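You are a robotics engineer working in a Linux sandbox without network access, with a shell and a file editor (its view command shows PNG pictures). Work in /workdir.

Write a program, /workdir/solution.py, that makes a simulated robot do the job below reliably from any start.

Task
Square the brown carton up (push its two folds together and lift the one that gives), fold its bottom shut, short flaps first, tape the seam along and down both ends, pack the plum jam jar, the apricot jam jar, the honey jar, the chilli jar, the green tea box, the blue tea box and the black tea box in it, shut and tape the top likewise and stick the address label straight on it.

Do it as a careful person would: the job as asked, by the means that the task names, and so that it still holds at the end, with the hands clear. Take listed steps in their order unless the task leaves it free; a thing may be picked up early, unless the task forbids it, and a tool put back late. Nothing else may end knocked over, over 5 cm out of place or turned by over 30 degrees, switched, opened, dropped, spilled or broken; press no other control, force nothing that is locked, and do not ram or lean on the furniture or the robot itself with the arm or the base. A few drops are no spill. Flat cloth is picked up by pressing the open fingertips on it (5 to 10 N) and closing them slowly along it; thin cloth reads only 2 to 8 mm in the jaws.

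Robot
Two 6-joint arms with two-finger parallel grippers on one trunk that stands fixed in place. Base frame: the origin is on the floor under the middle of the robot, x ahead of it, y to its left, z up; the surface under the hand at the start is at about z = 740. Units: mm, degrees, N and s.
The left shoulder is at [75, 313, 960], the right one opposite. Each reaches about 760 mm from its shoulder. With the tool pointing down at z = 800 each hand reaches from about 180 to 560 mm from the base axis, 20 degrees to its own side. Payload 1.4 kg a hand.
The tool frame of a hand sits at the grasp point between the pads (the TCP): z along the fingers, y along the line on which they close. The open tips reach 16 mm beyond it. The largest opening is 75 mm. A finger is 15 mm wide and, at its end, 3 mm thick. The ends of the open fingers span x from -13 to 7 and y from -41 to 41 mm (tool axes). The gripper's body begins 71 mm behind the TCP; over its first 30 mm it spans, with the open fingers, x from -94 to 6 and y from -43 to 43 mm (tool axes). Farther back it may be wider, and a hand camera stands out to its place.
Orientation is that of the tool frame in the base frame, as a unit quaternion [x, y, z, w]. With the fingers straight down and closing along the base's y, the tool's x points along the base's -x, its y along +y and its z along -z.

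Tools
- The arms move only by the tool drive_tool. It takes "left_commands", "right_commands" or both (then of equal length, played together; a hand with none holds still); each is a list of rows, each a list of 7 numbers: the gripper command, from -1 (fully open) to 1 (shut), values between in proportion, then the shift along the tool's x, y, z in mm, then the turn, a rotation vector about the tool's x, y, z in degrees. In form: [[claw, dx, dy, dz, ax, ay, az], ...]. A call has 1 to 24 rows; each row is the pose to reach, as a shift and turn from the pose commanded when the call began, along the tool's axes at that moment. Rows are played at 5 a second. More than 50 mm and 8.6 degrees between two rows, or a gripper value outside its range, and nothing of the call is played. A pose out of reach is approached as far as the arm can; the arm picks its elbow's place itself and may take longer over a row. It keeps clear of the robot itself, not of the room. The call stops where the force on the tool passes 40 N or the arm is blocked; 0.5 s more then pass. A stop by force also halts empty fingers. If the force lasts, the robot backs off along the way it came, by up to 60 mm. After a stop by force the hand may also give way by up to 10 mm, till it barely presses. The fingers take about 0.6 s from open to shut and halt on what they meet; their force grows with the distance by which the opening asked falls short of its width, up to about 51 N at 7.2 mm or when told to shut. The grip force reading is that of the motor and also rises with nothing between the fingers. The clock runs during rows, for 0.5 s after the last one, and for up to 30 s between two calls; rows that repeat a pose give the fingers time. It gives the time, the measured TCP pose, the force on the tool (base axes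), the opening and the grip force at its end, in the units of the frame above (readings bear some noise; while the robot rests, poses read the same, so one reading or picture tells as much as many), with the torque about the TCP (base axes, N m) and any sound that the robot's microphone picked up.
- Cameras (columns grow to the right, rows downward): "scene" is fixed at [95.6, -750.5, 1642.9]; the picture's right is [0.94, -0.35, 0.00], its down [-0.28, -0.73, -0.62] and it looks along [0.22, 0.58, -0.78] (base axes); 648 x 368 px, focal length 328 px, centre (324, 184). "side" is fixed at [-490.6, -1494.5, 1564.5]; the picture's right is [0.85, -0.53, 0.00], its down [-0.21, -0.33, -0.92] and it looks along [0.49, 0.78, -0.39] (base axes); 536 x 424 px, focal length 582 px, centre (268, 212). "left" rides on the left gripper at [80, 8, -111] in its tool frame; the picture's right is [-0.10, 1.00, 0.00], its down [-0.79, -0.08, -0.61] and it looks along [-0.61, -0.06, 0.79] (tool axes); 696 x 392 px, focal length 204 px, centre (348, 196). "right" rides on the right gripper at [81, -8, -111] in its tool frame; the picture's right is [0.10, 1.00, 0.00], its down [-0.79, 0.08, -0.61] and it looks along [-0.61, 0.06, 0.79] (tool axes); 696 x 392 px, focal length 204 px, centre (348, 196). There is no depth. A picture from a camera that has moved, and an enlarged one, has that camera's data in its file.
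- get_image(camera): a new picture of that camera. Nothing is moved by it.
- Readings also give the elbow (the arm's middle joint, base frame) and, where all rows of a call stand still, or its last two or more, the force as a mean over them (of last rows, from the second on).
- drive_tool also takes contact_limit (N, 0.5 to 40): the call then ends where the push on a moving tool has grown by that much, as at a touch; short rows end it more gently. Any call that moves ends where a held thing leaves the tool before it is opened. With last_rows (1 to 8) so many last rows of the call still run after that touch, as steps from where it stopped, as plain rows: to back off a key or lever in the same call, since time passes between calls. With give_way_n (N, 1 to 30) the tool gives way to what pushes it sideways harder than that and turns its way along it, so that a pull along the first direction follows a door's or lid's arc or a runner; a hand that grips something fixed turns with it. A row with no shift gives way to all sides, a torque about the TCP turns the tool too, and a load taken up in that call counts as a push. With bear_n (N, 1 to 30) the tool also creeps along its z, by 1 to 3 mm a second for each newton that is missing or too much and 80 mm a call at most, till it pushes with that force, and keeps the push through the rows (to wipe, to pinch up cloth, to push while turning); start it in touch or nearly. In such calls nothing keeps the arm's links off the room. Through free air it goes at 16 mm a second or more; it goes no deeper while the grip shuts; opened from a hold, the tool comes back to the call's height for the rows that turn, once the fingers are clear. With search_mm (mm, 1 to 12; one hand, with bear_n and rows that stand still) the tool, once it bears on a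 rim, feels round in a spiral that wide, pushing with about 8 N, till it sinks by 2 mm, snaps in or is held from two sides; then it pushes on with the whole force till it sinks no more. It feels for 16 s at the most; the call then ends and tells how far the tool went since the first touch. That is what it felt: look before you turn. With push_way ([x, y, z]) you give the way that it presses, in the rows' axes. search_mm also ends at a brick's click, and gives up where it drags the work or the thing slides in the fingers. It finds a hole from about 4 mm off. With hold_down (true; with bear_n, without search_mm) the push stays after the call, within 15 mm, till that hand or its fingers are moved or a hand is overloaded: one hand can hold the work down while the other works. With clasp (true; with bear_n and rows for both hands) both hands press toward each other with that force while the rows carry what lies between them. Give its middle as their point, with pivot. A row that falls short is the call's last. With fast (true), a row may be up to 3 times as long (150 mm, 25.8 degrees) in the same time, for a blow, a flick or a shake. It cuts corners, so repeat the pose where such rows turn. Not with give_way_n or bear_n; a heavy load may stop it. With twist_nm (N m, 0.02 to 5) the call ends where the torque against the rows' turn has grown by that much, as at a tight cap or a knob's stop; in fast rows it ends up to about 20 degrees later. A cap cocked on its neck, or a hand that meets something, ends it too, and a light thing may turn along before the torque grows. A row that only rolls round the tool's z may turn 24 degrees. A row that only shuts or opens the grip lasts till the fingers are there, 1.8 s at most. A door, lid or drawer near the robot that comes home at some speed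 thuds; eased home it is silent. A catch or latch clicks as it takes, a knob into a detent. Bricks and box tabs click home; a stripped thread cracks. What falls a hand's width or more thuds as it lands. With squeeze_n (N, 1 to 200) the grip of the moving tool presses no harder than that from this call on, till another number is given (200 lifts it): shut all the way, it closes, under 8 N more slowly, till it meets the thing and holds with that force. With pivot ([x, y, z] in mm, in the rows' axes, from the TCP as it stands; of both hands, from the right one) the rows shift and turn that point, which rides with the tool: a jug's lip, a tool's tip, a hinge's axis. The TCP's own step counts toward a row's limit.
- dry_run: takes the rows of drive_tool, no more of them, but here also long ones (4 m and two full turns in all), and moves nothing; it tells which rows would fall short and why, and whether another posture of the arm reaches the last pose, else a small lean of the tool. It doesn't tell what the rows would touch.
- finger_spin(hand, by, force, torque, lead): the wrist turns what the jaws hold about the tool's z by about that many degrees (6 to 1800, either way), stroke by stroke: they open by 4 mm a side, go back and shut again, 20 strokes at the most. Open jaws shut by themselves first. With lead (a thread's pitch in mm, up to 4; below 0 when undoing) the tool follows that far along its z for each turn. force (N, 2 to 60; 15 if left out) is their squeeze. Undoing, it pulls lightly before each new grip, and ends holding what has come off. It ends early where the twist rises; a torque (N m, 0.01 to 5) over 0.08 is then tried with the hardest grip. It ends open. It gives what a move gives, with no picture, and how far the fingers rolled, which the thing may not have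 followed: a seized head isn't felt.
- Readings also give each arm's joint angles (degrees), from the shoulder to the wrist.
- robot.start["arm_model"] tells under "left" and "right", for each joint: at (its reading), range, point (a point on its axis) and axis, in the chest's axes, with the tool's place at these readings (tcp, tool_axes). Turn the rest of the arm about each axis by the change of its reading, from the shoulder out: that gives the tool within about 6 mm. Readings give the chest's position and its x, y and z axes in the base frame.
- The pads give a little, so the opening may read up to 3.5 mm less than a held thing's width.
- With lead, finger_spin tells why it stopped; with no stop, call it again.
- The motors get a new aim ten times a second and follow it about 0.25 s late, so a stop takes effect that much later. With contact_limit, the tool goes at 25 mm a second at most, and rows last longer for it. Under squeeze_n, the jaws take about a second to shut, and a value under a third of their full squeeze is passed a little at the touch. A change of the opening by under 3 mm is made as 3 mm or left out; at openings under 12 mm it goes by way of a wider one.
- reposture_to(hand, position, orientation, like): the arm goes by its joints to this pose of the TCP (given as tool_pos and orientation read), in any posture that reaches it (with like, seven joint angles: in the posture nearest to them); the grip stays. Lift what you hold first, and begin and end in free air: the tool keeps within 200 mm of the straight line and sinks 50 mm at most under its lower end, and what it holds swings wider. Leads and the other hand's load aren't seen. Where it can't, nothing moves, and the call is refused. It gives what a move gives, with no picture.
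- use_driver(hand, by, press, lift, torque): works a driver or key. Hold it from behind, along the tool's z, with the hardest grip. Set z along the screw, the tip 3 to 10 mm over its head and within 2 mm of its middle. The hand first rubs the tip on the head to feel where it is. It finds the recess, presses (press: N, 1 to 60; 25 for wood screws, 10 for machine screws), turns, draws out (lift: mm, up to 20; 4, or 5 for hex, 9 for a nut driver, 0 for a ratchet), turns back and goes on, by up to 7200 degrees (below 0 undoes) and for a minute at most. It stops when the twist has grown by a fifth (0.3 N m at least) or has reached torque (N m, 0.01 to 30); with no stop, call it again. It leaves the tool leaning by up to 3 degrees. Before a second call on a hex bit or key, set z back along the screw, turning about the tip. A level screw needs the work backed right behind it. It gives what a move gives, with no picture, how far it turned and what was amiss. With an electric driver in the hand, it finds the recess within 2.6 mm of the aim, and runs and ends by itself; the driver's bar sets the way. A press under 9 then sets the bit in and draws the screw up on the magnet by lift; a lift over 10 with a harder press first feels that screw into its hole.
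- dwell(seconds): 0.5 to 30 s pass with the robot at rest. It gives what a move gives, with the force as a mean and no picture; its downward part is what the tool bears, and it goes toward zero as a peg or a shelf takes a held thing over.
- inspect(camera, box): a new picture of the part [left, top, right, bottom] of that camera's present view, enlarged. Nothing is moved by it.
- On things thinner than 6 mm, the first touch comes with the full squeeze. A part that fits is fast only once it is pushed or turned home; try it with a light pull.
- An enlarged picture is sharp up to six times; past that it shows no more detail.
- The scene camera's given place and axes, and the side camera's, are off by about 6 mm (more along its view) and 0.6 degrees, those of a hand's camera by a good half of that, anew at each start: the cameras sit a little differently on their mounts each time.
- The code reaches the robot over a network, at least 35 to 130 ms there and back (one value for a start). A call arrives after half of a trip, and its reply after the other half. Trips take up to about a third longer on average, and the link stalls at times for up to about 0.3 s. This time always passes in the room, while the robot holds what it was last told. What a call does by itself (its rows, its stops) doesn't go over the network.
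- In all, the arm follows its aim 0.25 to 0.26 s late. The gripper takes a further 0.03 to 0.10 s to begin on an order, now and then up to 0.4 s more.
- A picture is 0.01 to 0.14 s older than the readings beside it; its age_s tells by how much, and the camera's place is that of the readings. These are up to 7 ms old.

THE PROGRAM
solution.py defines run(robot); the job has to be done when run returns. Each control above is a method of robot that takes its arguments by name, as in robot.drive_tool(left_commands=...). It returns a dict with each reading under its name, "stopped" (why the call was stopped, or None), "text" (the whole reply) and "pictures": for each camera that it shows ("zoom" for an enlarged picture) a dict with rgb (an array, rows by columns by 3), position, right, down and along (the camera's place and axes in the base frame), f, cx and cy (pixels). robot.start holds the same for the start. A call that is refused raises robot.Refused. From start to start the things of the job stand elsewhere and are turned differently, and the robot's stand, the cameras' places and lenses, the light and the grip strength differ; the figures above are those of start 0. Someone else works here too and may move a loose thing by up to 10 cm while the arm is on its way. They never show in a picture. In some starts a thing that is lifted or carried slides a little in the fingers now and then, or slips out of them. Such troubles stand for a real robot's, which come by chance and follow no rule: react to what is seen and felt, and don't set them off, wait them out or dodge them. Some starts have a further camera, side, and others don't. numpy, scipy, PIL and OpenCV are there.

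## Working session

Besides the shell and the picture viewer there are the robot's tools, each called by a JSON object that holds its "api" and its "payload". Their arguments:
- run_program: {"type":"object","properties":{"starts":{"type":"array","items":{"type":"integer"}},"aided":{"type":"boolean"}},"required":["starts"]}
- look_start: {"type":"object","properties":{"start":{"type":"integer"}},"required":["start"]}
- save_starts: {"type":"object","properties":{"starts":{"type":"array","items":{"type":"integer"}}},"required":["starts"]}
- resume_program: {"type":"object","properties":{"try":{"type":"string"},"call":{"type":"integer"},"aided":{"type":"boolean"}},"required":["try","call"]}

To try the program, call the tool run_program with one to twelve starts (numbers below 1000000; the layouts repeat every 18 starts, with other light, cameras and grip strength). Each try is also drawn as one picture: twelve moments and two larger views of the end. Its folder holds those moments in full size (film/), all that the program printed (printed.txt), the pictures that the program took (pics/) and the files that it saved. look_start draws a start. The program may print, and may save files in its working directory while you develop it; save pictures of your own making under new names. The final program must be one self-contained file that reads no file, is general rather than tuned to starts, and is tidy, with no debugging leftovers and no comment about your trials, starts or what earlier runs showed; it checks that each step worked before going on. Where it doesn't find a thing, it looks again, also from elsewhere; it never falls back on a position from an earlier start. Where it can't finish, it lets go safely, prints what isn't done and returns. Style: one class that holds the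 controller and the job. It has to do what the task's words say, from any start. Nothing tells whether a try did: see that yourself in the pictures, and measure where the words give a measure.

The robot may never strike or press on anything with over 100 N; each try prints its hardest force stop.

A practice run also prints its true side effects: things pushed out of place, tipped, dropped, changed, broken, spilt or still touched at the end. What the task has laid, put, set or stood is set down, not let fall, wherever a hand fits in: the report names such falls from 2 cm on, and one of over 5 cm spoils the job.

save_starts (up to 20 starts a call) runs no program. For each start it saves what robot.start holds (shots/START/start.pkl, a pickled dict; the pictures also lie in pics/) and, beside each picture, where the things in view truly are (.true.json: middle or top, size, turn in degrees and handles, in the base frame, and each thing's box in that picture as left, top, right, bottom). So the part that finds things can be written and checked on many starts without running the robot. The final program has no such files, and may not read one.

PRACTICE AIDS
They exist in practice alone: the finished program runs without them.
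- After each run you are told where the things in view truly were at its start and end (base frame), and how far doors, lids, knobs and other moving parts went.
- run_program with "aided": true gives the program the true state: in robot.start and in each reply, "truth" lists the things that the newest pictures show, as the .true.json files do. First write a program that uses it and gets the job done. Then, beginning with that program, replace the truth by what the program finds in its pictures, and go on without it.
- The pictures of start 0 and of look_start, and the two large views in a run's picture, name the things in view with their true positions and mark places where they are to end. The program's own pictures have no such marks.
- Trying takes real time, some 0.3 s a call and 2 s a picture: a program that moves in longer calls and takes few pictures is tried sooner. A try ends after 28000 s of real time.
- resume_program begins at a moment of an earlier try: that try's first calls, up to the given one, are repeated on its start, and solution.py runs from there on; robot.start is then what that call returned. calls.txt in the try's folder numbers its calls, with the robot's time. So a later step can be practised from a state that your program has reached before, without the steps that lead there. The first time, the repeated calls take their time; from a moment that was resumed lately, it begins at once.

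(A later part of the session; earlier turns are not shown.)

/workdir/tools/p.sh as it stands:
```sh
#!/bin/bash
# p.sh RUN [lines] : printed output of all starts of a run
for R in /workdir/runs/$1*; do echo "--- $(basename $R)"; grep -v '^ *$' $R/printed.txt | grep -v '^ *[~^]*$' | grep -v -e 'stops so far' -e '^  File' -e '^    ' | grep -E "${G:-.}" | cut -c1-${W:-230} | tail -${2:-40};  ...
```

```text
truly, at the start (base frame, mm): brown carton middle [402.0, -50.0, 742.0], turned -75.0 degrees; plum jam jar middle [447.0, 350.0, 771.0], turned -53.0 degrees; brown carton inside top [359.0, -62.0, 828.0], turned -75.0 degrees; apricot jam jar middle [338.0, 151.0, 771.0], turned -28.0 degrees; honey jar middle [434.0, 145.0, 771.0], turned 171.0 degrees; chilli jar middle [620.0, 211.0, 771.0], turned 113.0 degrees; green tea box middle [278.0, 284.0, 774.0], turned -137.0 degrees; blue tea box middle [560.0, 71.0, 774.0], turned 40.0 degrees; black tea box middle [411.0, 245.0, 774.0], turned 14.0 degrees; address label middle [400.0, -599.0, 815.0], turned -92.0 degrees; brown carton front bottom flap middle [311.0, -75.0, 742.0], turned to 0.0 degrees (shut 90.0, open 0.0); brown carton left bottom flap middle [306.0, -40.0, 749.0], turned to 0.0 degrees (shut 90.0, open 0.0); brown carton back bottom flap middle [355.0, -239.0, 752.0], turned to 0.0 degrees (shut 90.0, open 0.0); brown carton left wall middle [393.0, -17.0, 749.0], turned to 2.0 degrees (shut 90.0, open 0.0); brown carton back wall middle [446.0, -215.0, 752.0], turned to 178.0 degrees (shut 90.0, open 0.0); brown carton right bottom flap middle [368.0, -272.0, 745.0], turned to -0.0 degrees (shut 90.0, open 0.0)
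truly, at the end (base frame, mm): brown carton middle [343.0, -96.0, 876.0], turned -26.0 degrees; plum jam jar middle [447.0, 350.0, 771.0], turned -53.0 degrees; brown carton inside top [381.0, -19.0, 921.0], turned -26.0 degrees; apricot jam jar middle [266.0, 183.0, 771.0], turned -33.0 degrees; honey jar middle [504.0, 197.0, 771.0], turned -128.0 degrees; chilli jar middle [620.0, 211.0, 771.0], turned 113.0 degrees; green tea box middle [278.0, 284.0, 774.0], turned -137.0 degrees; blue tea box middle [348.0, 349.0, 774.0], turned 159.0 degrees; black tea box middle [411.0, 245.0, 774.0], turned 14.0 degrees; address label middle [400.0, -599.0, 815.0], turned -92.0 degrees; brown carton front bottom flap middle [361.0, -61.0, 943.0], turned to 68.4 degrees (shut 90.0, open 0.0); brown carton back bottom flap middle [404.0, 20.0, 938.0], turned to 75.2 degrees (shut 90.0, open 0.0); red tape gun middle [652.0, -168.0, 1092.0], turned -18.0 degrees; brown carton right bottom flap middle [453.0, -54.0, 924.0], turned to 89.1 degrees (shut 90.0, open 0.0); brown carton left bottom flap middle [312.0, 15.0, 924.0], turned to 88.8 degrees (shut 90.0, open 0.0); brown carton back wall middle [422.0, 58.0, 876.0], turned to 90.9 degrees (shut 90.0, open 0.0)
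truly, parts that move: brown carton front bottom flap turns from 90 (shut) to 0 (open) degrees: 0 at the start, 0 to 90.3 on the way, 68.4 at the end; brown carton left bottom flap turns from 90 (shut) to 0 (open) degrees: 0 at the start, 0 to 123.1 on the way, 88.8 at the end; brown carton back bottom flap turns from 90 (shut) to 0 (open) degrees: 0 at the start, -1.3 to 90.3 on the way, 75.2 at the end; brown carton left wall turns from 90 (shut) to 0 (open) degrees: 2 at the start, 2 to 135 on the way, 88.8 at the end; brown carton back wall turns from 90 (shut) to 0 (open) degrees: 178 at the start, 45 to 178 on the way, 90.9 at the end; brown carton right bottom flap turns from 90 (shut) to 0 (open) degrees: -0 at the start, -0.4 to 117.1 on the way, 89.1 at the end; brown carton left top flap turns from 90 (shut) to 0 (open) degrees: 0 at the start, 0 to 0.4 on the way, 0.4 at the end; brown carton back top flap turns from 90 (shut) to 0 (open) degrees: 0 at the start, 0 to 0.2 on the way, 0.2 at the end

start 97: the program ran to its end; ended at 1458 s after 713 calls; force stops 0; side effects: none; picture: runs/082_start97/film.png
truly, at the start (base frame, mm): brown carton middle [406.0, 73.0, 742.0], turned -84.0 degrees; plum jam jar middle [402.0, 344.0, 771.0], turned 80.0 degrees; brown carton inside top [361.0, 69.0, 828.0], turned -84.0 degrees; apricot jam jar middle [382.0, 265.0, 771.0], turned 22.0 degrees; honey jar middle [503.0, 375.0, 771.0], turned 83.0 degrees; chilli jar middle [545.0, 247.0, 771.0], turned 113.0 degrees; green tea box middle [468.0, 256.0, 774.0], turned 6.0 degrees; blue tea box middle [669.0, 217.0, 774.0], turned -124.0 degrees; black tea box middle [648.0, 313.0, 774.0], turned 52.0 degrees; address label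 middle [443.0, -494.0, 815.0], turned -55.0 degrees; brown carton back bottom flap middle [329.0, -105.0, 752.0], turned to 0.0 degrees (shut 90.0, open 0.0); brown carton front bottom flap middle [312.0, 64.0, 742.0], turned to 0.0 degrees (shut 90.0, open 0.0); brown carton left bottom flap middle [313.0, 100.0, 749.0], turned to 0.0 degrees (shut 90.0, open 0.0); brown carton back wall middle [422.0, -96.0, 752.0], turned to 178.0 degrees (shut 90.0, open 0.0); brown carton left wall middle [402.0, 108.0, 749.0], turned to 2.0 degrees (shut 90.0, open 0.0); brown carton back top flap middle [516.0, -86.0, 752.0], turned to 0.0 degrees (shut 90.0, open 0.0)
truly, at the end (base frame, mm): brown carton middle [330.0, -55.0, 792.0], turned 92.0 degrees; plum jam jar middle [470.0, -109.0, 778.0], turned 6.0 degrees; brown carton inside top [417.0, -52.0, 748.0], turned 92.0 degrees; apricot jam jar middle [470.0, 4.0, 778.0], turned -131.0 degrees; honey jar middle [379.0, -113.0, 778.0], turned -33.0 degrees; chilli jar middle [417.0, 36.0, 778.0], turned 148.0 degrees; green tea box middle [469.0, -52.0, 777.0], turned -177.0 degrees; blue tea box middle [375.0, -3.0, 781.0], turned 1.0 degrees; black tea box middle [378.0, -59.0, 777.0], turned 2.0 degrees; address label middle [380.0, -50.0, 845.0], turned 1.0 degrees; brown carton left top flap middle [418.0, -129.0, 839.0], turned to 89.8 degrees (shut 90.0, open 0.0); brown carton left wall middle [421.0, -172.0, 792.0], turned to 88.9 degrees (shut 90.0, open 0.0); red tape gun middle [471.0, -311.0, 769.0], turned -3.0 degrees; brown carton front top flap middle [373.0, -53.0, 843.0], turned to 90.1 degrees (shut 90.0, open 0.0); label feeder middle [464.0, -479.0, 777.0], turned -55.0 degrees; brown carton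 left bottom flap middle [418.0, -129.0, 745.0], turned to 89.7 degrees (shut 90.0, open 0.0)
truly, parts that move: brown carton back bottom flap turns from 90 (shut) to 0 (open) degrees: 0 at the start, 0 to 90.3 on the way, 90 at the end; brown carton front bottom flap turns from 90 (shut) to 0 (open) degrees: 0 at the start, 0 to 90.3 on the way, 90 at the end; brown carton left bottom flap turns from 90 (shut) to 0 (open) degrees: 0 at the start, -0.5 to 119.1 on the way, 89.7 at the end; brown carton back wall turns from 90 (shut) to 0 (open) degrees: 178 at the start, 45 to 178 on the way, 91.1 at the end; brown carton left wall turns from 90 (shut) to 0 (open) degrees: 2 at the start, 2 to 135 on the way, 88.9 at the end; brown carton back top flap turns from 90 (shut) to 0 (open) degrees: 0 at the start, -0.9 to 90.3 on the way, 90 at the end; brown carton right bottom flap turns from 90 (shut) to 0 (open) degrees: -0 at the start, -0 to 122.7 on the way, 89.9 at the end; brown carton front top flap turns from 90 (shut) to 0 (open) degrees: 0 at the start, 0 to 90.3 on the way, 90.1 at the end

start 99: the program ran to its end; ended at 1532 s after 736 calls; force stops 0; side effects: none; picture: runs/082_start99/film.png
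truly, at the start (base frame, mm): brown carton middle [394.0, 58.0, 742.0], turned -81.0 degrees; plum jam jar middle [442.0, 315.0, 771.0], turned -98.0 degrees; brown carton inside top [350.0, 51.0, 828.0], turned -81.0 degrees; apricot jam jar middle [352.0, 262.0, 771.0], turned 178.0 degrees; honey jar middle [725.0, 286.0, 771.0], turned -7.0 degrees; chilli jar middle [485.0, 451.0, 771.0], turned -124.0 degrees; green tea box middle [628.0, 154.0, 774.0], turned -4.0 degrees; blue tea box middle [588.0, 372.0, 774.0], turned 74.0 degrees; black tea box middle [351.0, 364.0, 774.0], turned 4.0 degrees; address label middle [540.0, -483.0, 815.0], turned -63.0 degrees; brown carton front bottom flap middle [301.0, 43.0, 742.0], turned to 0.0 degrees (shut 90.0, open 0.0); brown carton back bottom flap middle [328.0, -124.0, 752.0], turned to 0.0 degrees (shut 90.0, open 0.0); brown carton left bottom flap middle [300.0, 79.0, 749.0], turned to 0.0 degrees (shut 90.0, open 0.0); brown carton right bottom flap middle [337.0, -158.0, 745.0], turned to -0.0 degrees (shut 90.0, open 0.0); brown carton back wall middle [421.0, -110.0, 752.0], turned to 178.0 degrees (shut 90.0, open 0.0); brown carton left wall middle [389.0, 93.0, 749.0], turned to 2.0 degrees (shut 90.0, open 0.0)
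truly, at the end (base frame, mm): brown carton middle [350.0, -55.0, 792.0], turned 94.0 degrees; plum jam jar middle [490.0, -98.0, 778.0], turned 172.0 degrees; brown carton inside top [436.0, -50.0, 748.0], turned 94.0 degrees; apricot jam jar middle [437.0, 47.0, 778.0], turned 94.0 degrees; honey jar middle [479.0, 10.0, 778.0], turned -135.0 degrees; chilli jar middle [396.0, -109.0, 778.0], turned -29.0 degrees; green tea box middle [396.0, -3.0, 781.0], turned -176.0 degrees; blue tea box middle [396.0, -61.0, 777.0], turned -177.0 degrees; black tea box middle [494.0, -45.0, 777.0], turned -174.0 degrees; address label middle [390.0, -48.0, 845.0], turned 4.0 degrees; brown carton left top flap middle [441.0, -126.0, 839.0], turned to 89.9 degrees (shut 90.0, open 0.0); brown carton left wall middle [445.0, -169.0, 792.0], turned to 88.8 degrees (shut 90.0, open 0.0); red tape gun middle [475.0, -299.0, 769.0], turned 1.0 degrees; brown carton front top flap middle [393.0, -53.0, 843.0], turned to 90.1 degrees (shut 90.0, open 0.0); brown carton left bottom flap middle [441.0, -126.0, 745.0], turned to 89.7 degrees (shut 90.0, open 0.0); brown carton right wall middle [428.0, 74.0, 792.0], turned to 88.8 degrees (shut 90.0, open 0.0)
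truly, parts that move: brown carton front bottom flap turns from 90 (shut) to 0 (open) degrees: 0 at the start, 0 to 90.3 on the way, 90 at the end; brown carton back bottom flap turns from 90 (shut) to 0 (open) degrees: 0 at the start, 0 to 90.3 on the way, 90 at the end; brown carton left bottom flap turns from 90 (shut) to 0 (open) degrees: 0 at the start, -0.5 to 119.6 on the way, 89.7 at the end; brown carton right bottom flap turns from 90 (shut) to 0 (open) degrees: -0 at the start, -0 to 126.7 on the way, 89.7 at the end; brown carton back wall turns from 90 (shut) to 0 (open) degrees: 178 at the start, 45 to 178 on the way, 91.2 at the end; brown carton left wall turns from 90 (shut) to 0 (open) degrees: 2 at the start, 2 to 135 on the way, 88.8 at the end; brown carton left top flap turns from 90 (shut) to 0 (open) degrees: 0 at the start, 0 to 109.4 on the way, 89.9 at the end; brown carton right wall turns from 90 (shut) to 0 (open) degrees: 2 at the start, 2 to 135 on the way, 88.8 at the end
```

```bash
cd /workdir; G='!!|Trying|Error|Stopped' W=190 tools/p.sh 082 40
```

```text
--- 082_start80
  !! [233|53] seal:2121/fold_bottom:1772/pinch_flap:1714
Trying again: the left hand has missed a long flap.
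  !! [620|99] seal:2121/fold_top:1794/crease_short_flaps:1689
Trying again: stopped in row 2 (left hand): the force on the tool passed its limit at 47 N (the readings are from after the stop); the commanded pose is now the measured one.
  !! [655|103] seal:2121/fold_top:1794/crease_short_flaps:1689
Trying again: stopped in row 3 (left hand): the force on the tool passed its limit at 46 N (the readings are from after the stop); the commanded pose is now the measured one.
  !! [674|105] seal:2121/fold_top:1794/crease_short_flaps:1689
Trying again: stopped in row 3 (left hand): the force on the tool passed its limit at 45 N (the readings are from after the stop); the commanded pose is now the measured one.
  !! [693|107] seal:2121/fold_top:1794/crease_short_flaps:1689
Trying again: stopped in row 3 (left hand): the force on the tool passed its limit at 45 N (the readings are from after the stop); the commanded pose is now the measured one.
  !! [712|109] seal:2121/fold_top:1794/crease_short_flaps:1689
RuntimeError: stopped in row 2 (left hand): the force on the tool passed its limit at 46 N (the readings are from after the stop); the commanded pose is now the measured one
--- 082_start83
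  !! [335|64] pack_next:1447/take_good:1348/check_good:1367
Trying again: a good is not as it was.
  !! [348|65] pack_next:1447/take_good:1355/take:1304
Trying again: stopped in row 3 (left hand): the held thing left the tool; the commanded pose is now the measured one.
  !! [621|97] seal:2123/check_tape:1973
Trying again: the tape is not all on.
--- 082_start89
  !! [107|39] make_room:1431/set_aside:1412/take_good:1348/check_good:1367
Trying again: a good is not as it was.
--- 082_start90
  !! [178|50] open_carton:2118/square_up:1515/prise_open:1488/push:1483
Trying again: stopped in row 3 (right hand): the force on the tool passed its limit at 40 N (the readings are from after the stop); the commanded pose is now the measured one.
--- 082_start91
  !! [245|51] seal:2121/fold_bottom:1772/pinch_flap:1714
Trying again: the left hand has missed a long flap.
  !! [670|96] label_carton:2228/label_carton:2053/take_label:2002
Trying again: stopped in row 4 (right hand): the held thing left the tool; the commanded pose is now the measured one.
--- 082_start92
--- 082_start93
  !! [175|45] open_carton:2118/square_up:1530
Trying again: the carton doesn't stay square.
--- 082_start94
--- 082_start95
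  !! [409|70] pack_next:1456/move:971
Trying again: stopped in row 1 (left hand): the held thing left the tool; the commanded pose is now the measured one.
--- 082_start96
  !! [285|60] start_tape:1908/approach:977/move:971
Trying again: stopped in row 24 (right hand): the arm was blocked; the commanded pose is now the measured one.
  !! [304|61] start_tape:1908/approach:977/move:971
Trying again: stopped in row 24 (right hand): the arm was blocked; the commanded pose is now the measured one.
  !! [323|62] start_tape:1908/approach:977/move:971
Trying again: stopped in row 24 (right hand): the arm was blocked; the commanded pose is now the measured one.
  !! [343|63] start_tape:1908/approach:977/move:971
Trying again: stopped in row 24 (right hand): the arm was blocked; the commanded pose is now the measured one.
  !! [388|67] start_tape:1917
  !! [388|67] tape:1927/attempt:2237/attempt:2107/start_tape:1917
Trying again: the tape doesn't take on the wall.
  !! [445|72] start_tape:1908/approach:977/move:971
Trying again: stopped in row 24 (right hand): the arm was blocked; the commanded pose is now the measured one.
  !! [465|73] start_tape:1908/approach:977/move:971
Trying again: stopped in row 24 (right hand): the arm was blocked; the commanded pose is now the measured one.
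  !! [485|74] start_tape:1908/approach:977/move:971
Trying again: stopped in row 24 (right hand): the arm was blocked; the commanded pose is now the measured one.
  !! [522|77] start_tape:1908/approach:977/move:971
Trying again: stopped in row 24 (right hand): the arm was blocked; the commanded pose is now the measured one.
  !! [548|79] start_tape:1917
  !! [548|79] tape:1927/attempt:2237/attempt:2107/start_tape:1917
Trying again: the tape doesn't take on the wall.
  !! [604|84] start_tape:1908/approach:977/move:971
Trying again: stopped in row 24 (right hand): the arm was blocked; the commanded pose is now the measured one.
  !! [624|85] start_tape:1908/approach:977/move:971
Trying again: stopped in row 24 (right hand): the arm was blocked; the commanded pose is now the measured one.
  !! [651|87] start_tape:1917
  !! [651|87] tape:1927/attempt:2237/attempt:2107/start_tape:1917
RuntimeError: the tape doesn't take on the wall
--- 082_start97
  !! [400|72] pack_next:1447/take_good:1348/check_good:1367
Trying again: a good is not as it was.
--- 082_start99
  !! [566|95] fold_top:1794/crease_short_flaps:1686/approach:977/move:971
Trying again: stopped in row 10 (right hand): the arm was blocked; the commanded pose is now the measured one.
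```

View /workdir/runs/082_start80/film.png

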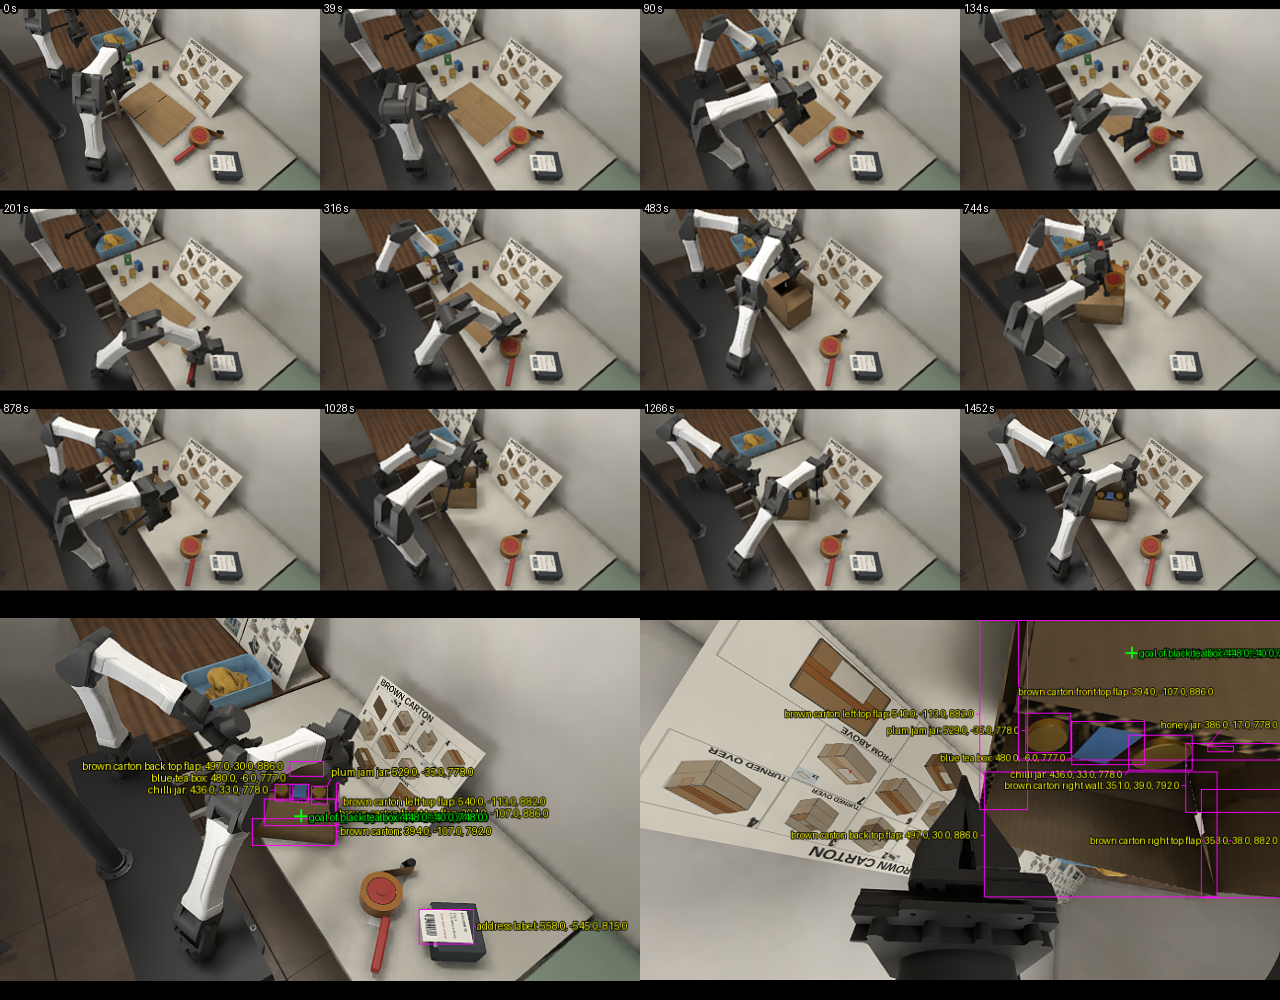

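```bash
cd /workdir; cat tools/tr.py | head -40; python tools/tr.py 082_start80 606 624 | cut -c1-230; G='##' W=200 tools/p.sh 082 14 | sed -n '1,12p'
```

```text
"""tr.py RUN n0 n1 [thing words]"""
import sys,pickle,glob,numpy as np
from scipy.spatial.transform import Rotation
np.set_printoptions(precision=0,suppress=True,linewidth=200)
D=pickle.load(open(glob.glob(f'/workdir/runs/{sys.argv[1]}*/shots.pkl')[0],'rb')); I=lambda v:str(np.round(v).astype(int).tolist()).replace(' ','')
for e in D['trace']:
    if int(sys.argv[2])<=e['n']<=int(sys.argv[3]):
        o=f"{e['n']} {e['where'].split('/')[-1]}"
        for h in e['moved']:
            a=e['arms'][h]; o+=f" {h[0]}{I(a['p'])} e{I(a['p']-a['aim'][0])} r{np.linalg.norm(Rotation.from_matrix(a['R']@a['aim'][1].T).as_rotvec(degrees=True)):.0f} F{I(a['F'])} w{a['w']:.0f}"
        for w in sys.argv[4:]:
            if w=='q': o+=''.join(' q'+I(e['arms'][h]['q']) for h in e['moved'])
            for k,t in e['truth'].items():
                if w!='q' and (k.endswith(w) or k.startswith(w)) : o+=f" |{w[:9]} "+(f"{t['now']:.0f}" if 'flap' in k else I(t['centre'])+(f" {t['yaw']:.0f}/{t['tilt']}" if 'yaw' in t else f" {t['now']:.0f}"))
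        print(o)
606 settle:874 l[461,37,916] e[7,9,2] r3 F[-1,5,-1] w3
607 jaws:881 l[454,27,916] e[0,-1,2] r0 F[-1,2,-1] w26
608 drag_to:1667 l[435,40,982] e[4,-5,4] r1 F[1,1,0] w26
609 move:971 l[379,7,996] e[-2,-1,3] r0 F[-2,2,-2] w0
611 move:971 l[293,321,1021] e[-2,1,1] r1 F[1,0,0] w0
612 move:971 r[328,-173,1026] e[0,0,0] r0 F[0,0,1] w0
614 move:971 r[293,-321,1022] e[-2,-1,2] r0 F[0,0,-2] w0
615 move:971 r[574,-121,983] e[2,3,5] r5 F[-3,-1,0] w0
616 move:971 l[286,59,979] e[0,3,-1] r0 F[2,-1,1] w70
617 crease_short_flaps:1687 l[293,52,911] e[-1,1,-2] r1 F[0,-1,1] w70 r[568,-122,904] e[-1,0,-5] r0 F[5,1,2] w0
618 settle:874 l[294,51,911] e[0,0,-2] r0 F[-1,-1,1] w70 r[567,-122,902] e[-2,0,-7] r1 F[0,-1,-2] w0
619 crease_short_flaps:1688 l[329,35,903] e[-34,30,10] r8 F[-23,16,25] w71 r[551,-116,909] e[43,-34,9] r10 F[12,-8,5] w0
620 crease_short_flaps:1689 l[327,35,908] e[-49,39,66] r9 F[-1,1,3] w70 r[553,-116,914] e[62,-45,73] r12 F[-4,-1,0] w0
621 recover:2077 l[319,42,949] e[3,1,-6] r0 F[1,1,-1] w70
622 resume:822
623 jaws:881 r[556,-118,918] e[2,-2,4] r0 F[-2,-2,1] w25
624 recover:2077 r[542,-123,950] e[0,1,-10] r2 F[0,1,-2] w25
--- 082_start80
  ## 167 the left forearm leant on something, up to 5 N
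  ## 168 the left forearm leant on something, up to 7 N
  ## 169 the left forearm leant on something, up to 7 N
  ## 330 heard: snap
  ## 620 stopped in row 2 (left hand): the force on the tool passed its limit at 47 N (the readings are from after the stop); the commanded pose is now the measured one
  ## 655 stopped in row 3 (left hand): the force on the tool passed its limit at 46 N (the readings are from after the stop); the commanded pose is now the measured one
  ## 674 stopped in row 3 (left hand): the force on the tool passed its limit at 45 N (the readings are from after the stop); the commanded pose is now the measured one
  ## 693 stopped in row 3 (left hand): the force on the tool passed its limit at 45 N (the readings are from after the stop); the commanded pose is now the measured one
  ## 712 stopped in row 2 (left hand): the force on the tool passed its limit at 46 N (the readings are from after the stop); the commanded pose is now the measured one
--- 082_start83
  ## 259 heard: snap
```

```bash
cd /workdir; cat src/b_work.py src/j_job.py
```

```text
# ---------------------------------------------------------------- hand poses, in the frame of the thing worked on

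DOWN = frame(-Z, -X)


def placed(pose, x, height=0.0):
    R = rot(Z, x[2])
    return Pose(R @ pose.p + (x[0], x[1], TABLE + height), R @ pose.R, pose.grip, R @ pose.force)


def tip(x, y, z, R, grip=SHUT, force=np.zeros(3)):
    """The pose with the fingertips at a point, none of their corners lower."""
    return touching(vec(x, y, z), R, grip)._replace(force=force)


def fold_site(flat, share=1.0):
    """The hands work as far out along the flat carton's folds as keeps their cameras off the robot's platform."""
    need = max(325 - shifted(flat, -25, 214)[0], 350 - shifted(flat, -35, -217)[0])
    return shifted(flat, share * np.clip(need, 0, 50))


def brace(y, z, push=0, lean=32, x=-25):
    """The left fingers at the flat carton's left fold, leant so as to bear on its lower layer."""
    return tip(x, y, z, rot(X, -lean) @ DOWN, force=-push * Y)


def lifter(y, z, force=np.zeros(3), lean=12, x=-35):
    """The right fingers at its right fold."""
    return tip(x, y, z, rot(X, lean) @ rot(Y, -25) @ DOWN, force=force)


def lifting(angle, push, lean=1, off=0):
    """They push toward the left fold, at first upright so as to bear on the upper layer."""
    y, z = -35 - 170 * cos(angle), 170 * sin(angle) + 1
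    return lifter(y - off, z, push * unit(vec(0, 205 - y, 4 - z)), np.interp(angle, (10, 18, 30), (lean, 12, 20)))


def overbending(angle, off=0):
    return lifter(-35 - 160 * cos(angle) - off, 160 * sin(angle), lean=20, x=-20)


def clasping(side, half, pitch, push=0, lean=42):
    """Shut fingers on a wall at y = half or -half, pointing ahead and down by the pitch."""
    inward = side * Y
    R = frame(inward * sin(lean) + vec(cos(pitch), 0, -sin(pitch)) * cos(lean), vec(-sin(pitch), 0, -cos(pitch)))
    return Pose(-inward * half - 16 * R[:, 2], R, SHUT, inward * push)


# From here on heights count from the hinges of the long flaps.

def on_short_flap(out, angle, R, push, off, span, reach=60, x=0):
    way, normal = Z * cos(angle) - out * sin(angle), out * cos(angle) + Z * sin(angle)
    point = out * HALF_LONG + (x, 0, -3.5) + way * reach + normal * (1.75 + off)
    return touching(point, R, span, push, normal, span)


def astride(side, shear, grip, back=0):
    """A hand has the upper edge of the upright short flap on its side."""
    return backed(Pose(vec(0, -side * HALF_LONG, 68), rot(Z, shear) @ leaning(-X, 25), grip), back)


def left_flap(angle, push=0, off=0):
    return on_short_flap(Y, angle, leaning(Y, 40), push, off, 70, np.interp(angle, (15, 50), (70, 60)))


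def right_flap(angle, push=0, off=0):
    """On the empty carton, with two fingertips far apart so that it keeps square."""
    R = leaning(-Y, np.interp(angle, (30, 100), (28, 12)), Y)
    return on_short_flap(-Y, angle, R, push, off, 70, np.interp(angle, (15, 50), (73, 60)))


def right_top_flap(angle, push=0, off=0):
    return on_short_flap(-Y, angle, leaning(-X, 28), push, off, 0, 62, 16)


def keeping(angle, push=0, off=0):
    """The left hand keeps its short flap down and leaves room for the right hand."""
    return on_short_flap(Y, angle, leaning(Y, 58), push, off, 50, 56)


def wedge(angle, push=0, lift=0, grip=OPEN):
    """The open right hand holds both short flaps, one with each finger."""
    reach, bias = np.interp(angle, (65, 93), (70, 78)), np.interp(angle, (65, 93), (40, 45))
    return tip(16, reach * sin(angle) + bias - HALF_LONG, reach * cos(angle) - 1.7 + lift,
               leaning(-X, 20), grip, -push * Z)


HOVERING = moved(wedge(93, 0, 75, SHUT), -45 * Y)
NEAR, FAR = -1, 1


def pinching(flap, angle, grip=SHUT, push=0, back=0):
    """The left hand has the left end of a long flap between its fingers."""
    T = rot(Y, -flap * angle)
    pose = Pose(flap * HALF_WIDE * X + T @ vec(0, 103, 64), T @ leaning(Y, 73), grip)
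    return backed(pose, back, force=-push * Z)


def holding(angle, push=0, lift=0):
    """The right hand keeps the near long flap down."""
    return tip(60 * sin(angle) - HALF_WIDE, -50, 1.7 + 60 * cos(angle) + lift, leaning(-X, 20), OPEN,
               push * (X * cos(angle) - Z * sin(angle)))


def sweeping(flap, angle, push=0, lift=0, off=0):
    """One left finger turns a long flap; once both are shut, each finger holds one of them."""
    lean = np.interp(angle, (20, 54, 75), (55, 48, 36)) if flap == NEAR else 44
    x = flap * (HALF_WIDE - 62 * sin(angle) + (1.7 + off) * cos(angle) - 22.5)
    return tip(x, 94 if flap == NEAR else 60, 1.7 * sin(angle) + 62 * cos(angle) + lift, leaning(Y, lean), 45,
               -push * (Z * sin(angle) + flap * X * cos(angle)))


def anchoring(lift, push=0):
    """The left hand pins the carton down beside the seam."""
    return tip(68, 20, 1.7 + lift, leaning(level(30), 45, Y), force=-push * Z)


def dragging(grip, back=0):
    """The left hand has the upper edge of the upright far flap."""
    return backed(Pose(vec(HALF_WIDE, 30, 72), leaning(Y, 25), grip), back)


# The hand on the gun's handle, in the gun's frame: to move it about, and to tape with it.
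MOVING_GRIP = Pose(vec(44, 0, -7), leaning(-X, 20))
TAPING_GRIP = Pose(vec(46, 0, -7), leaning(-X, 8, X))


def rolling(grip, y, z, rise, force=np.zeros(3)):
    """The hand when the roller's axis is at (y, z) over the seam and the handle rises toward +y."""
    R = frame(-X, -Y * cos(rise) - Z * sin(rise))
    return Pose(vec(0, y, z) + R @ (grip.p - ROLLER), R @ grip.R, SHUT, force)


def on_label(x, z, pitch, grip=SHUT, aside=0, turn=0):
    """Fingertips that point along x and down by the pitch, one above the other."""
    R = frame(vec(cos(pitch), 0, -sin(pitch)), Y) @ rot(Y, turn)
    return Pose(vec(x, aside, z) - 16 * R[:, 2], R, grip)


def dabbing(x, z, push=0):
    return tip(x, 0, z, leaning(X, 30), 44, -push * Z)


def on_good(size, tilt, depth=25, yaw=0, roll=0):
    """Fingers that reach a depth below a good's top, the wrist leant along their x and rolled about it."""
    R = rot(Z, yaw) @ rot(X, roll) @ leaning(X, tilt)
    return Pose(Z * (size[2] - depth + 7 * cos(tilt)) - 9 * R[:, 2], R)


# A way to take a good: the hand in the good's frame, the same when it has been put down, and its size then.
Grip = namedtuple("Grip", "before after size")


def packing_grips(size, step):
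    """The hand keeps high enough for its camera to clear the carton's flaps."""
    return [Grip(hand, hand, size) for hand in (on_good(size, -8, 14, yaw) for yaw in range(0, 360, step))]


def shifting_grips(size, skews=(0,)):
    """Any grip that keeps a good as it is. A skew one turns a box a little as the fingers shut."""
    step = 10 if size is JAR[0] else 90 if standing(size) else 180
    yaws = [yaw + skew for yaw in range(0, 360, step) for skew in skews]
    tilts, leans = (range(0, 70, 10), (0,)) if standing(size) else (range(-45, 61, 15), (-20, 0, 20))
    angles = product(tilts, yaws, leans)
    return [Grip(hand, hand, size) for hand in (on_good(size, tilt, 25, *turns) for tilt, *turns in angles)]


def righting_grips(size):
    """A lying good is taken aslant, so that it can be stood up. A jar's lid lies toward its x."""
    upright, grips = JAR[0] if size is JAR[1] else TEA[0], []
    for end, tilt in product((0,) if size is JAR[1] else (0, 180), (50, 58, -45)):
        hand, axes = on_good(upright, tilt), rot(Z, end) @ frame(X, np.sign(tilt) * Z)
        before = Pose(axes @ (hand.p - Z * upright[2] / 2) + Z * size[2] / 2, axes @ hand.R)
        grips.append(Grip(before, on_good(upright, tilt, yaw=90 * (size[1] != upright[1])), upright))
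    return grips


# Where the goods go in the carton, in the order of packing: x, y and the heading of the hand's x.
SLOTS = {"jar": ((48, -58, 0), (-48, -58, 180), (0, 91, 90), (48, 54, 0)),
         "tea": ((46, -2, 0), (-46, -2, 180), (-46, 52, 180))}


    # ------------------------------------------------------------ the job

    def recover(self, arms):
        """Free the hands after trouble: what they still hold goes back, what they lost is looked for."""
        for arm in arms:
            lost = arm.held if arm.held and self.width(arm) < arm.girth - 6 else None
            below = vec(*self.pose(arm).p[:2], TABLE)
            if lost:
                arm.held = None
                self.carry(arm)
                self.forget(lost)
            if not arm.held and self.width(arm) < 20:
                self.jaws(arm, 25)
            with suppress(RuntimeError):
                self.drive(arm, self.reachable(arm, moved(backed(arm.aim, 25), 25 * Z)), step=15, hold=1)
            self.resume(arm)
            if arm.held:
                self.move(arm, self.reachable(arm, moved(arm.source, 45 * Z, grip=SHUT)), step=20)
                self.put(arm, arm.source, 22)
            elif lost is self.gun and lost:
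                self.gun.x = vec(*below[:2], self.gun.x[2])
                self.find_gun(self.views_of(below, [arm], 3), 250)
            elif lost:
                self.find_goods(self.views_of(below, [arm], 3))
        if len(arms) > 1 and self.carton:
            self.doubt_carton()
        self.rest(*arms)

    def doubt_carton(self):
        """After trouble, a standing carton's flaps may stand otherwise, and a lying one may have sheared."""
        carton, lying = self.carton, [x for x, stance in self.carton_ways() if stance is LYING]
        if carton.stance is BOTTOM_UP or carton.stance is UPRIGHT:
            carton.maybe += [(carton_at(carton.x, carton.x[3], flaps), carton.stance) for flaps in FLAP_STAGES]
        if lying and carton.stance:
            carton.maybe += [(carton_at(lying[0], shear), LYING) for shear in (-62, -45, -25, 0, 25)]

    def attempt(self, step, arms, *arguments):
        """Do a step; after trouble, free the given hands and try again. With both, the carton is measured anew."""
        for tries_left in range(4, -1, -1):
            try:
                if tries_left < 4:
                    self.recover(arms)
                    if len(arms) > 1:
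                        self.find_carton(*arms, turn=48)
                return step(*arguments)
            except RuntimeError as trouble:
                self.patience -= 1
                if not tries_left or self.patience < 0:
                    raise
                print(f"Trying again: {trouble}.")

    def open_carton(self):
        self.attempt(self.park_gun, [self.right])
        self.rest(self.right)
        self.attempt(self.make_room, [self.left])
        self.square_up()

    def seal(self, fold, height):
        fold()
        self.tape(height)
        self.check_tape(height)

    def run(self):
        steps = list(self.steps())
        try:
            self.survey()
            while steps:
                self.attempt(*steps[0][1:])
                del steps[0]
            print("The carton is packed, taped and labelled.")
        except RuntimeError as trouble:
            with suppress(RuntimeError):
                self.recover(self.arms)
            print(f"Stopped: {trouble}. Not done: {', '.join(step[0] for step in steps)}.")

    def steps(self):
        """The job's steps: what each is called, its method and arguments, and the hands that it needs."""
        both, right = self.arms, [self.right]
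        yield "squaring the carton up", self.open_carton, both
        yield "standing it bottom up", self.stand_bottom_up, both
        yield "shutting and taping the bottom", self.seal, both, self.fold_bottom, 187
        yield "turning it upright", self.turn_upright, both
        yield "sliding it to the goods", self.drag_to, both, "packing"
        yield "packing", self.pack, [self.left]
        yield "shutting and taping the top", self.seal, both, self.fold_top, 102.5
        yield "turning it for the label", self.turn_for_label, both
        yield "putting the tape gun back", self.return_gun, right
        yield "labelling", self.label_carton, both
```

```bash
cd /workdir; python tools/tr.py 082_start80 603 622 "carton left wall" "carton right wall" "right top flap" "left top flap"| cut -c1-260; grep -n -A3 "^6[01][0-9]\b" runs/082_start80/printed.txt | head -5; grep -n "carton" runs/082_start80/printed.txt | cut -c1-220 | sed -n '1,400p' | tail -42 | head -22; cat src/dev.py | head -75
```

```text
603 jaws:881 l[448,151,915] e[-1,-1,0] r0 F[-3,1,4] w3 |carton ri [329,140,792] 88 |right top 0 |left top  1
604 jaws:881 l[448,151,915] e[-1,-1,0] r0 F[-2,2,4] w3 |carton ri [329,140,792] 88 |right top 0 |left top  1
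605 drag_to:1663 l[461,37,916] e[7,9,2] r3 F[-4,4,-3] w3 |carton ri [346,32,792] 88 |right top 0 |left top  1
606 settle:874 l[461,37,916] e[7,9,2] r3 F[-1,5,-1] w3 |carton ri [346,31,792] 88 |right top 0 |left top  1
607 jaws:881 l[454,27,916] e[0,-1,2] r0 F[-1,2,-1] w26 |carton ri [346,31,792] 88 |right top 0 |left top  1
608 drag_to:1667 l[435,40,982] e[4,-5,4] r1 F[1,1,0] w26 |carton ri [345,31,792] 88 |right top 0 |left top  1
609 move:971 l[379,7,996] e[-2,-1,3] r0 F[-2,2,-2] w0 |carton ri [345,31,792] 88 |right top 0 |left top  1
611 move:971 l[293,321,1021] e[-2,1,1] r1 F[1,0,0] w0 |carton ri [345,31,792] 88 |right top 0 |left top  1
612 move:971 r[328,-173,1026] e[0,0,0] r0 F[0,0,1] w0 |carton ri [345,31,792] 88 |right top 0 |left top  1
614 move:971 r[293,-321,1022] e[-2,-1,2] r0 F[0,0,-2] w0 |carton ri [345,31,792] 88 |right top 0 |left top  1
615 move:971 r[574,-121,983] e[2,3,5] r5 F[-3,-1,0] w0 |carton le [548,-104,792] 88 |left top  1
616 move:971 l[286,59,979] e[0,3,-1] r0 F[2,-1,1] w70 |carton le [548,-104,792] 88 |carton ri [345,31,792] 88 |right top 0 |left top  1
617 crease_short_flaps:1687 l[293,52,911] e[-1,1,-2] r1 F[0,-1,1] w70 r[568,-122,904] e[-1,0,-5] r0 F[5,1,2] w0 |carton le [548,-104,792] 88 |carton ri [345,31,792] 88 |right top 0 |left top  1
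618 settle:874 l[294,51,911] e[0,0,-2] r0 F[-1,-1,1] w70 r[567,-122,902] e[-2,0,-7] r1 F[0,-1,-2] w0 |carton le [548,-104,792] 88 |carton ri [345,31,792] 88 |right top 0 |left top  1
619 crease_short_flaps:1688 l[329,35,903] e[-34,30,10] r8 F[-23,16,25] w71 r[551,-116,909] e[43,-34,9] r10 F[12,-8,5] w0 |carton le [549,-107,792] 88 |carton ri [349,32,792] 88 |right top 2 |left top  2
620 crease_short_flaps:1689 l[327,35,908] e[-49,39,66] r9 F[-1,1,3] w70 r[553,-116,914] e[62,-45,73] r12 F[-4,-1,0] w0 |carton le [550,-108,792] 88 |carton ri [350,31,792] 88 |right top 2 |left top  1
621 recover:2077 l[319,42,949] e[3,1,-6] r0 F[1,1,-1] w70 |carton le [550,-108,792] 88 |carton ri [350,31,792] 88 |right top 1 |left top  2
622 resume:822 |carton le [550,-108,792] 88 |carton ri [350,31,792] 88 |right top 1 |left top  2
3:  table {'near': np.float64(305.0), 'middle': np.float64(-105.0)} carton [464.  -87.9  10.6] | plum e=[-7. -8.] z=771; chilli e=[-14. -14.] z=771; apricot e=[ -8. -12.] z=771; honey e=[-8. -7.] z=771; green e=[ -9. -11
11:  [156|47] carton [462 -90  10] d=[-2 -2  0] s=0.88 k=0/1 true [476. -78. 747.] yaw 11 wall 2 bb0 fb0 lb0 rb0 bt0 ft0 lt0 rt0
15:  [176|49] carton [ 491 -117   10    4   -1   -1    2    1] d=[22 10  0] s=0.95 k=0/2 true [ 502. -108.  828.] yaw 10 wall 94 bb0 fb0 lb0 rb0 bt0 ft0 lt0 rt0
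16:== squaring the carton up: n=176 t=387 shots=49
17:  [191|51] carton [428 -53   8   2   5   0  -4   3] d=[ 3  2 -2] s=0.91 k=0/3 true [436. -45. 876.] yaw 8 wall 92 bb0 fb0 lb0 rb0 bt0 ft0 lt0 rt0
19:  [207|53] carton [428 -54   8   0  73  69  -1   2] d=[0 0 0] s=0.88 k=0/1 true [436. -46. 876.] yaw 8 wall 90 bb0 fb0 lb72 rb71 bt0 ft0 lt0 rt0
24:  [246|55] carton [382 -37  28   1  74  68  12   3] d=[-43  28 -26] s=0.87 k=0/6 true [390. -29. 876.] yaw 29 wall 91 bb0 fb12 lb72 rb85 bt0 ft0 lt0 rt0
25:  [261|57] carton [381 -36  29   1  74  76  12  -1] d=[-1  1  1] s=0.94 k=0/1 true [390. -28. 876.] yaw 29 wall 91 bb0 fb12 lb75 rb82 bt0 ft0 lt0 rt0
26:  [301|59] carton [398 -50  54  -1  90  89  89  88] d=[-27  15   0] s=0.90 k=0/1 true [408. -44. 876.] yaw 54 wall 88 bb90 fb90 lb90 rb90 bt0 ft0 lt0 rt0
31:  [351|64] carton [397 -53  53  -2  90  89  90  90] d=[-1 -2  0] s=0.94 k=0/2 true [407. -46. 876.] yaw 54 wall 88 bb90 fb90 lb90 rb90 bt0 ft2 lt1 rt0
33:  [366|66] carton [437 -49  89   0  -3   2   3  -2] d=[ 0  1 -1] s=0.86 k=0/3 true [448. -42. 864.] yaw 39 wall 88 bb90 fb90 lb90 rb90 bt0 ft1 lt1 rt0
34:  [380|68] carton [416 -48  91   0   1   0   1   0] d=[-3  2  1] s=0.87 k=0/3 true [428. -41. 792.] yaw 88 wall 88 bb90 fb90 lb90 rb90 bt0 ft1 lt1 rt0
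36:  [396|70] carton [423  65  56   1   2  -1   2   1] d=[ 3  0 -1] s=0.74 k=0/1 true [430.  73. 792.] yaw 57 wall 88 bb90 fb90 lb90 rb90 bt0 ft1 lt1 rt0
39:  [406|72] carton [425  64  56   1   1   2  -3   2] d=[ 2 -1  0] s=0.93 k=0/1 true [430.  73. 792.] yaw 57 wall 88 bb90 fb90 lb90 rb90 bt0 ft1 lt1 rt0
41:  [426|74] carton [425  64  56   1   1   2  -3   3] d=[0 0 0] s=0.95 k=0/1 true [430.  73. 792.] yaw 57 wall 88 bb90 fb90 lb90 rb90 bt0 ft1 lt1 rt0
43:  [444|76] carton [425  63  56   1   2   2  -3   3] d=[0 0 0] s=0.93 k=0/1 true [430.  73. 792.] yaw 57 wall 88 bb90 fb90 lb90 rb90 bt0 ft1 lt1 rt0
45:  [493|87] carton [426  63  56   1   1   2  -3   4] d=[1 0 0] s=0.94 k=0/1 true [430.  73. 792.] yaw 57 wall 88 bb90 fb90 lb90 rb90 bt0 ft1 lt1 rt0
47:  [514|89] carton [426  63  56   1   0   2  -3   3] d=[0 0 0] s=0.95 k=0/1 true [430.  73. 792.] yaw 57 wall 88 bb90 fb90 lb90 rb90 bt0 ft1 lt1 rt0
51:  [551|93] carton [426  63  56   1   0   2  -3   4] d=[0 0 0] s=0.95 k=0/1 true [430.  73. 792.] yaw 57 wall 88 bb90 fb90 lb90 rb90 bt0 ft1 lt1 rt0
55:  [587|97] carton [425  63  56   1   1   2  -3   3] d=[0 0 0] s=0.94 k=0/1 true [430.  73. 792.] yaw 57 wall 88 bb90 fb90 lb90 rb90 bt0 ft1 lt1 rt0
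57:  [614|99] carton [437 -44  56   1   1   2   2   3] d=[ 9 16  2] s=0.91 k=0/1 true [446. -37. 792.] yaw 82 wall 88 bb90 fb90 lb90 rb90 bt3 ft1 lt1 rt0
63:  [633|101] carton [433 -41  55   2   3   1   2   4] d=[-4  4 -2] s=0.87 k=0/6 true [443. -33. 792.] yaw 55 wall 88 bb90 fb90 lb90 rb90 bt3 ft1 lt2 rt1

# ================= development harness (not part of the final program)
import pickle, traceback
np.set_printoptions(precision=1, suppress=True, linewidth=200)
import io
CONST = [LYING, BOTTOM_UP, ON_END, UPRIGHT, *JAR, *TEA, MOVING_GRIP, TAPING_GRIP]
class Pk(pickle.Pickler):
    def persistent_id(s, o):
        for k, c in enumerate(CONST):
            if o is c: return k
        if isinstance(o, Pose): return ('Pose', tuple(o))
        if isinstance(o, Block): return ('Block', tuple(o))
class Un(pickle.Unpickler):
    def persistent_load(s, i): return CONST[i] if isinstance(i, int) else globals()[i[0]](*i[1])
def dumps(o): b = io.BytesIO(); Pk(b).dump(o); return b.getvalue()
FITS = []; plain_fit = fit
def fit(*a, **k): FITS[:] = [plain_fit(*a, **k)]; return FITS[0]
SEARCHES = []; plain_search = search
def search(*a, **k): SEARCHES.append(plain_search(*a, **k)); return SEARCHES[-1]
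class Dev(Packer):
    def __init__(s, robot, state=None):
        s.n = 0; s.truth = {}; s.shots = []; s.trace = []
        if state:
            s.leans = cycle(((32, 1), (38, -4))); s.patience = 14; s.ripped = False; d = Un(io.BytesIO(bytes.fromhex(state))).load(); s.__dict__.update(d); s.robot = robot; s.reply = robot.start; s.shots = []; s.trace = []
        else: super().__init__(robot)
        s.note(robot.start)
    def note(s, r):
        for t in r.get('truth') or []: s.truth[t['name']] = t
    def call(s, control, **kw):
        s.n += 1; r = super().call(control, **kw); s.note(r)
        if control in ('drive_tool', 'dwell', 'reposture_to'):
            fr = [f for f in traceback.extract_stack() if f.name not in ('go', 'work', 'drive', 'send', 'call', 'approach', 'roll', '<lambda>')]
            s.trace.append(dict(n=s.n, t=r['time'], where=f'{fr[-2].name}/{fr[-1].name}:{fr[-1].lineno}', moved=[a.name for a in s.arms if a.name + '_commands' in kw],
                                arms={a.name: dict(p=s.pose(a).p, R=s.pose(a).R, aim=tuple(a.aim), q=s.joints(a), F=r[a.name + '_wrist_force'], w=s.width(a), command=tuple(a.command)) for a in s.arms},
                                truth={t['name']: {a: t[a] for a in ('centre', 'yaw', 'tilt', 'now', 'handles') if a in t} for t in r.get('truth') or []}, site=s.site, heard=[l for l in r['text'].split('\n') if l.startswith('heard')]))
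            for l in r['text'].split('\n'):
                if l.strip() and not l.startswith(('left_', 'right_', 'chest', 'time', 'left joints', 'right joints', 'stops so far')) and l.replace('heard:', '').replace('rip', '').strip(', '): print('  ##', s.n, l[:200])
        return r
    def photo(s, arm):
        v = super().photo(arm)
        s.shots.append(dict(n=s.n, hand=arm.name, q=v.q, f=v.f, middle=v.middle, robot=[(a.name, q, w) for a, q, w in v.robot], errors=[a.errors.copy() for a in s.arms], tag=getattr(s, 'tag', ''),
                            truth={k: {a: t[a] for a in ('centre', 'top', 'yaw', 'tilt', 'now', 'handles') if a in t} for k, t in s.truth.items()}, fresh=[t['name'] for t in s.reply.get('truth') or []],
                            carton=s.carton and (s.carton.x, s.carton.stance and tuple(s.carton.stance)), table=s.table and dict(vars(s.table))))
        return v
    def mark(s, name):
        d = {k: v for k, v in vars(s).items() if k not in ('robot', 'reply', 'shots', 'trace')}
        open(f'state_{name}.txt', 'w').write(f'{s.n} ' + dumps(d).hex())
    def save(s):
        pickle.dump(dict(trace=s.trace, shots=s.shots, camera=[tuple(a.camera[:2]) for a in s.arms], truth=s.truth), open('shots.pkl', 'wb'))
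    def show(s, tag='', arms=None):
        for a in arms or s.arms:
            p, R = s.pose(a)[:2]
            print(f"[{s.n}] {tag} t={s.reply['time']:.0f} {a.name[0]} p={p} e={p - a.aim.p} r={rotvec(R @ a.aim.R.T)} F={vec(*s.reply[a.name + '_wrist_force'])} w={s.width(a)} q={s.joints(a).round().astype(int)}")
    def report(s, name):
        print(f"== {name}: n={s.n} t={s.reply['time']:.0f} shots={len(s.shots)}", flush=True)
    def true_carton(s):
        T = s.truth; c = lambda k: vec(*T[('brown carton ' + k).strip()]['centre'])
        try:
            m = (c('') + c('back wall')) / 2; u = c('left wall') - c('right wall')
            now = {k[13:].replace(' flap', '').replace('bottom', 'b').replace('top', 't').replace(' ', '')[:1] + k.split()[-2][0]: round(t['now']) for k, t in T.items() if k.endswith('flap')}
            return f"true {m.round()} yaw {wrap(heading(u) - 90, 180):.0f} wall {T['brown carton left wall']['now']:.0f} " + ' '.join(f'{k}{v}' for k, v in sorted(now.items(), key=lambda kv: kv[0][::-1]))
        except KeyError: return ''
    def locate(s, thing, name, guesses, *a, **k):
        was = thing.x; SEARCHES.clear(); r = super().locate(thing, name, guesses, *a, **k); T = s.truth; t = ''
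        SEARCHES[:] = SEARCHES[-len(guesses):]
        if thing is s.gun and 'red tape gun' in T: t = f"true {T['red tape gun']['handles'][0]} {T['red tape gun']['yaw']}"
        if thing is s.label and 'address label' in T: t = f"true {T['address label']['centre']} {T['address label']['yaw'] + 90}"
        if thing is s.carton: t = s.true_carton()
        if hasattr(thing, 'look'): t = s.true_good(thing.x)
        print(f"  [{s.n}|{len(s.shots)}] {getattr(thing, 'look', thing.name[4:])} {thing.x.round().astype(int)} d={(thing.x[:3] - was[:3]).round().astype(int)} s={SEARCHES[r].support:.2f} k={r}/{len(guesses)} {t}")
        return r
    def check_grip(s):
        try: super().check_grip()
        finally: print(f"  [{s.n}|{len(s.shots)}] grip roller {(ROLLER - s.gun.grip.p) @ s.gun.grip.R - (ROLLER - TAPING_GRIP.p) @ TAPING_GRIP.R} support {FITS[-1].support:.2f}")
    def label_in_hand(s):
```

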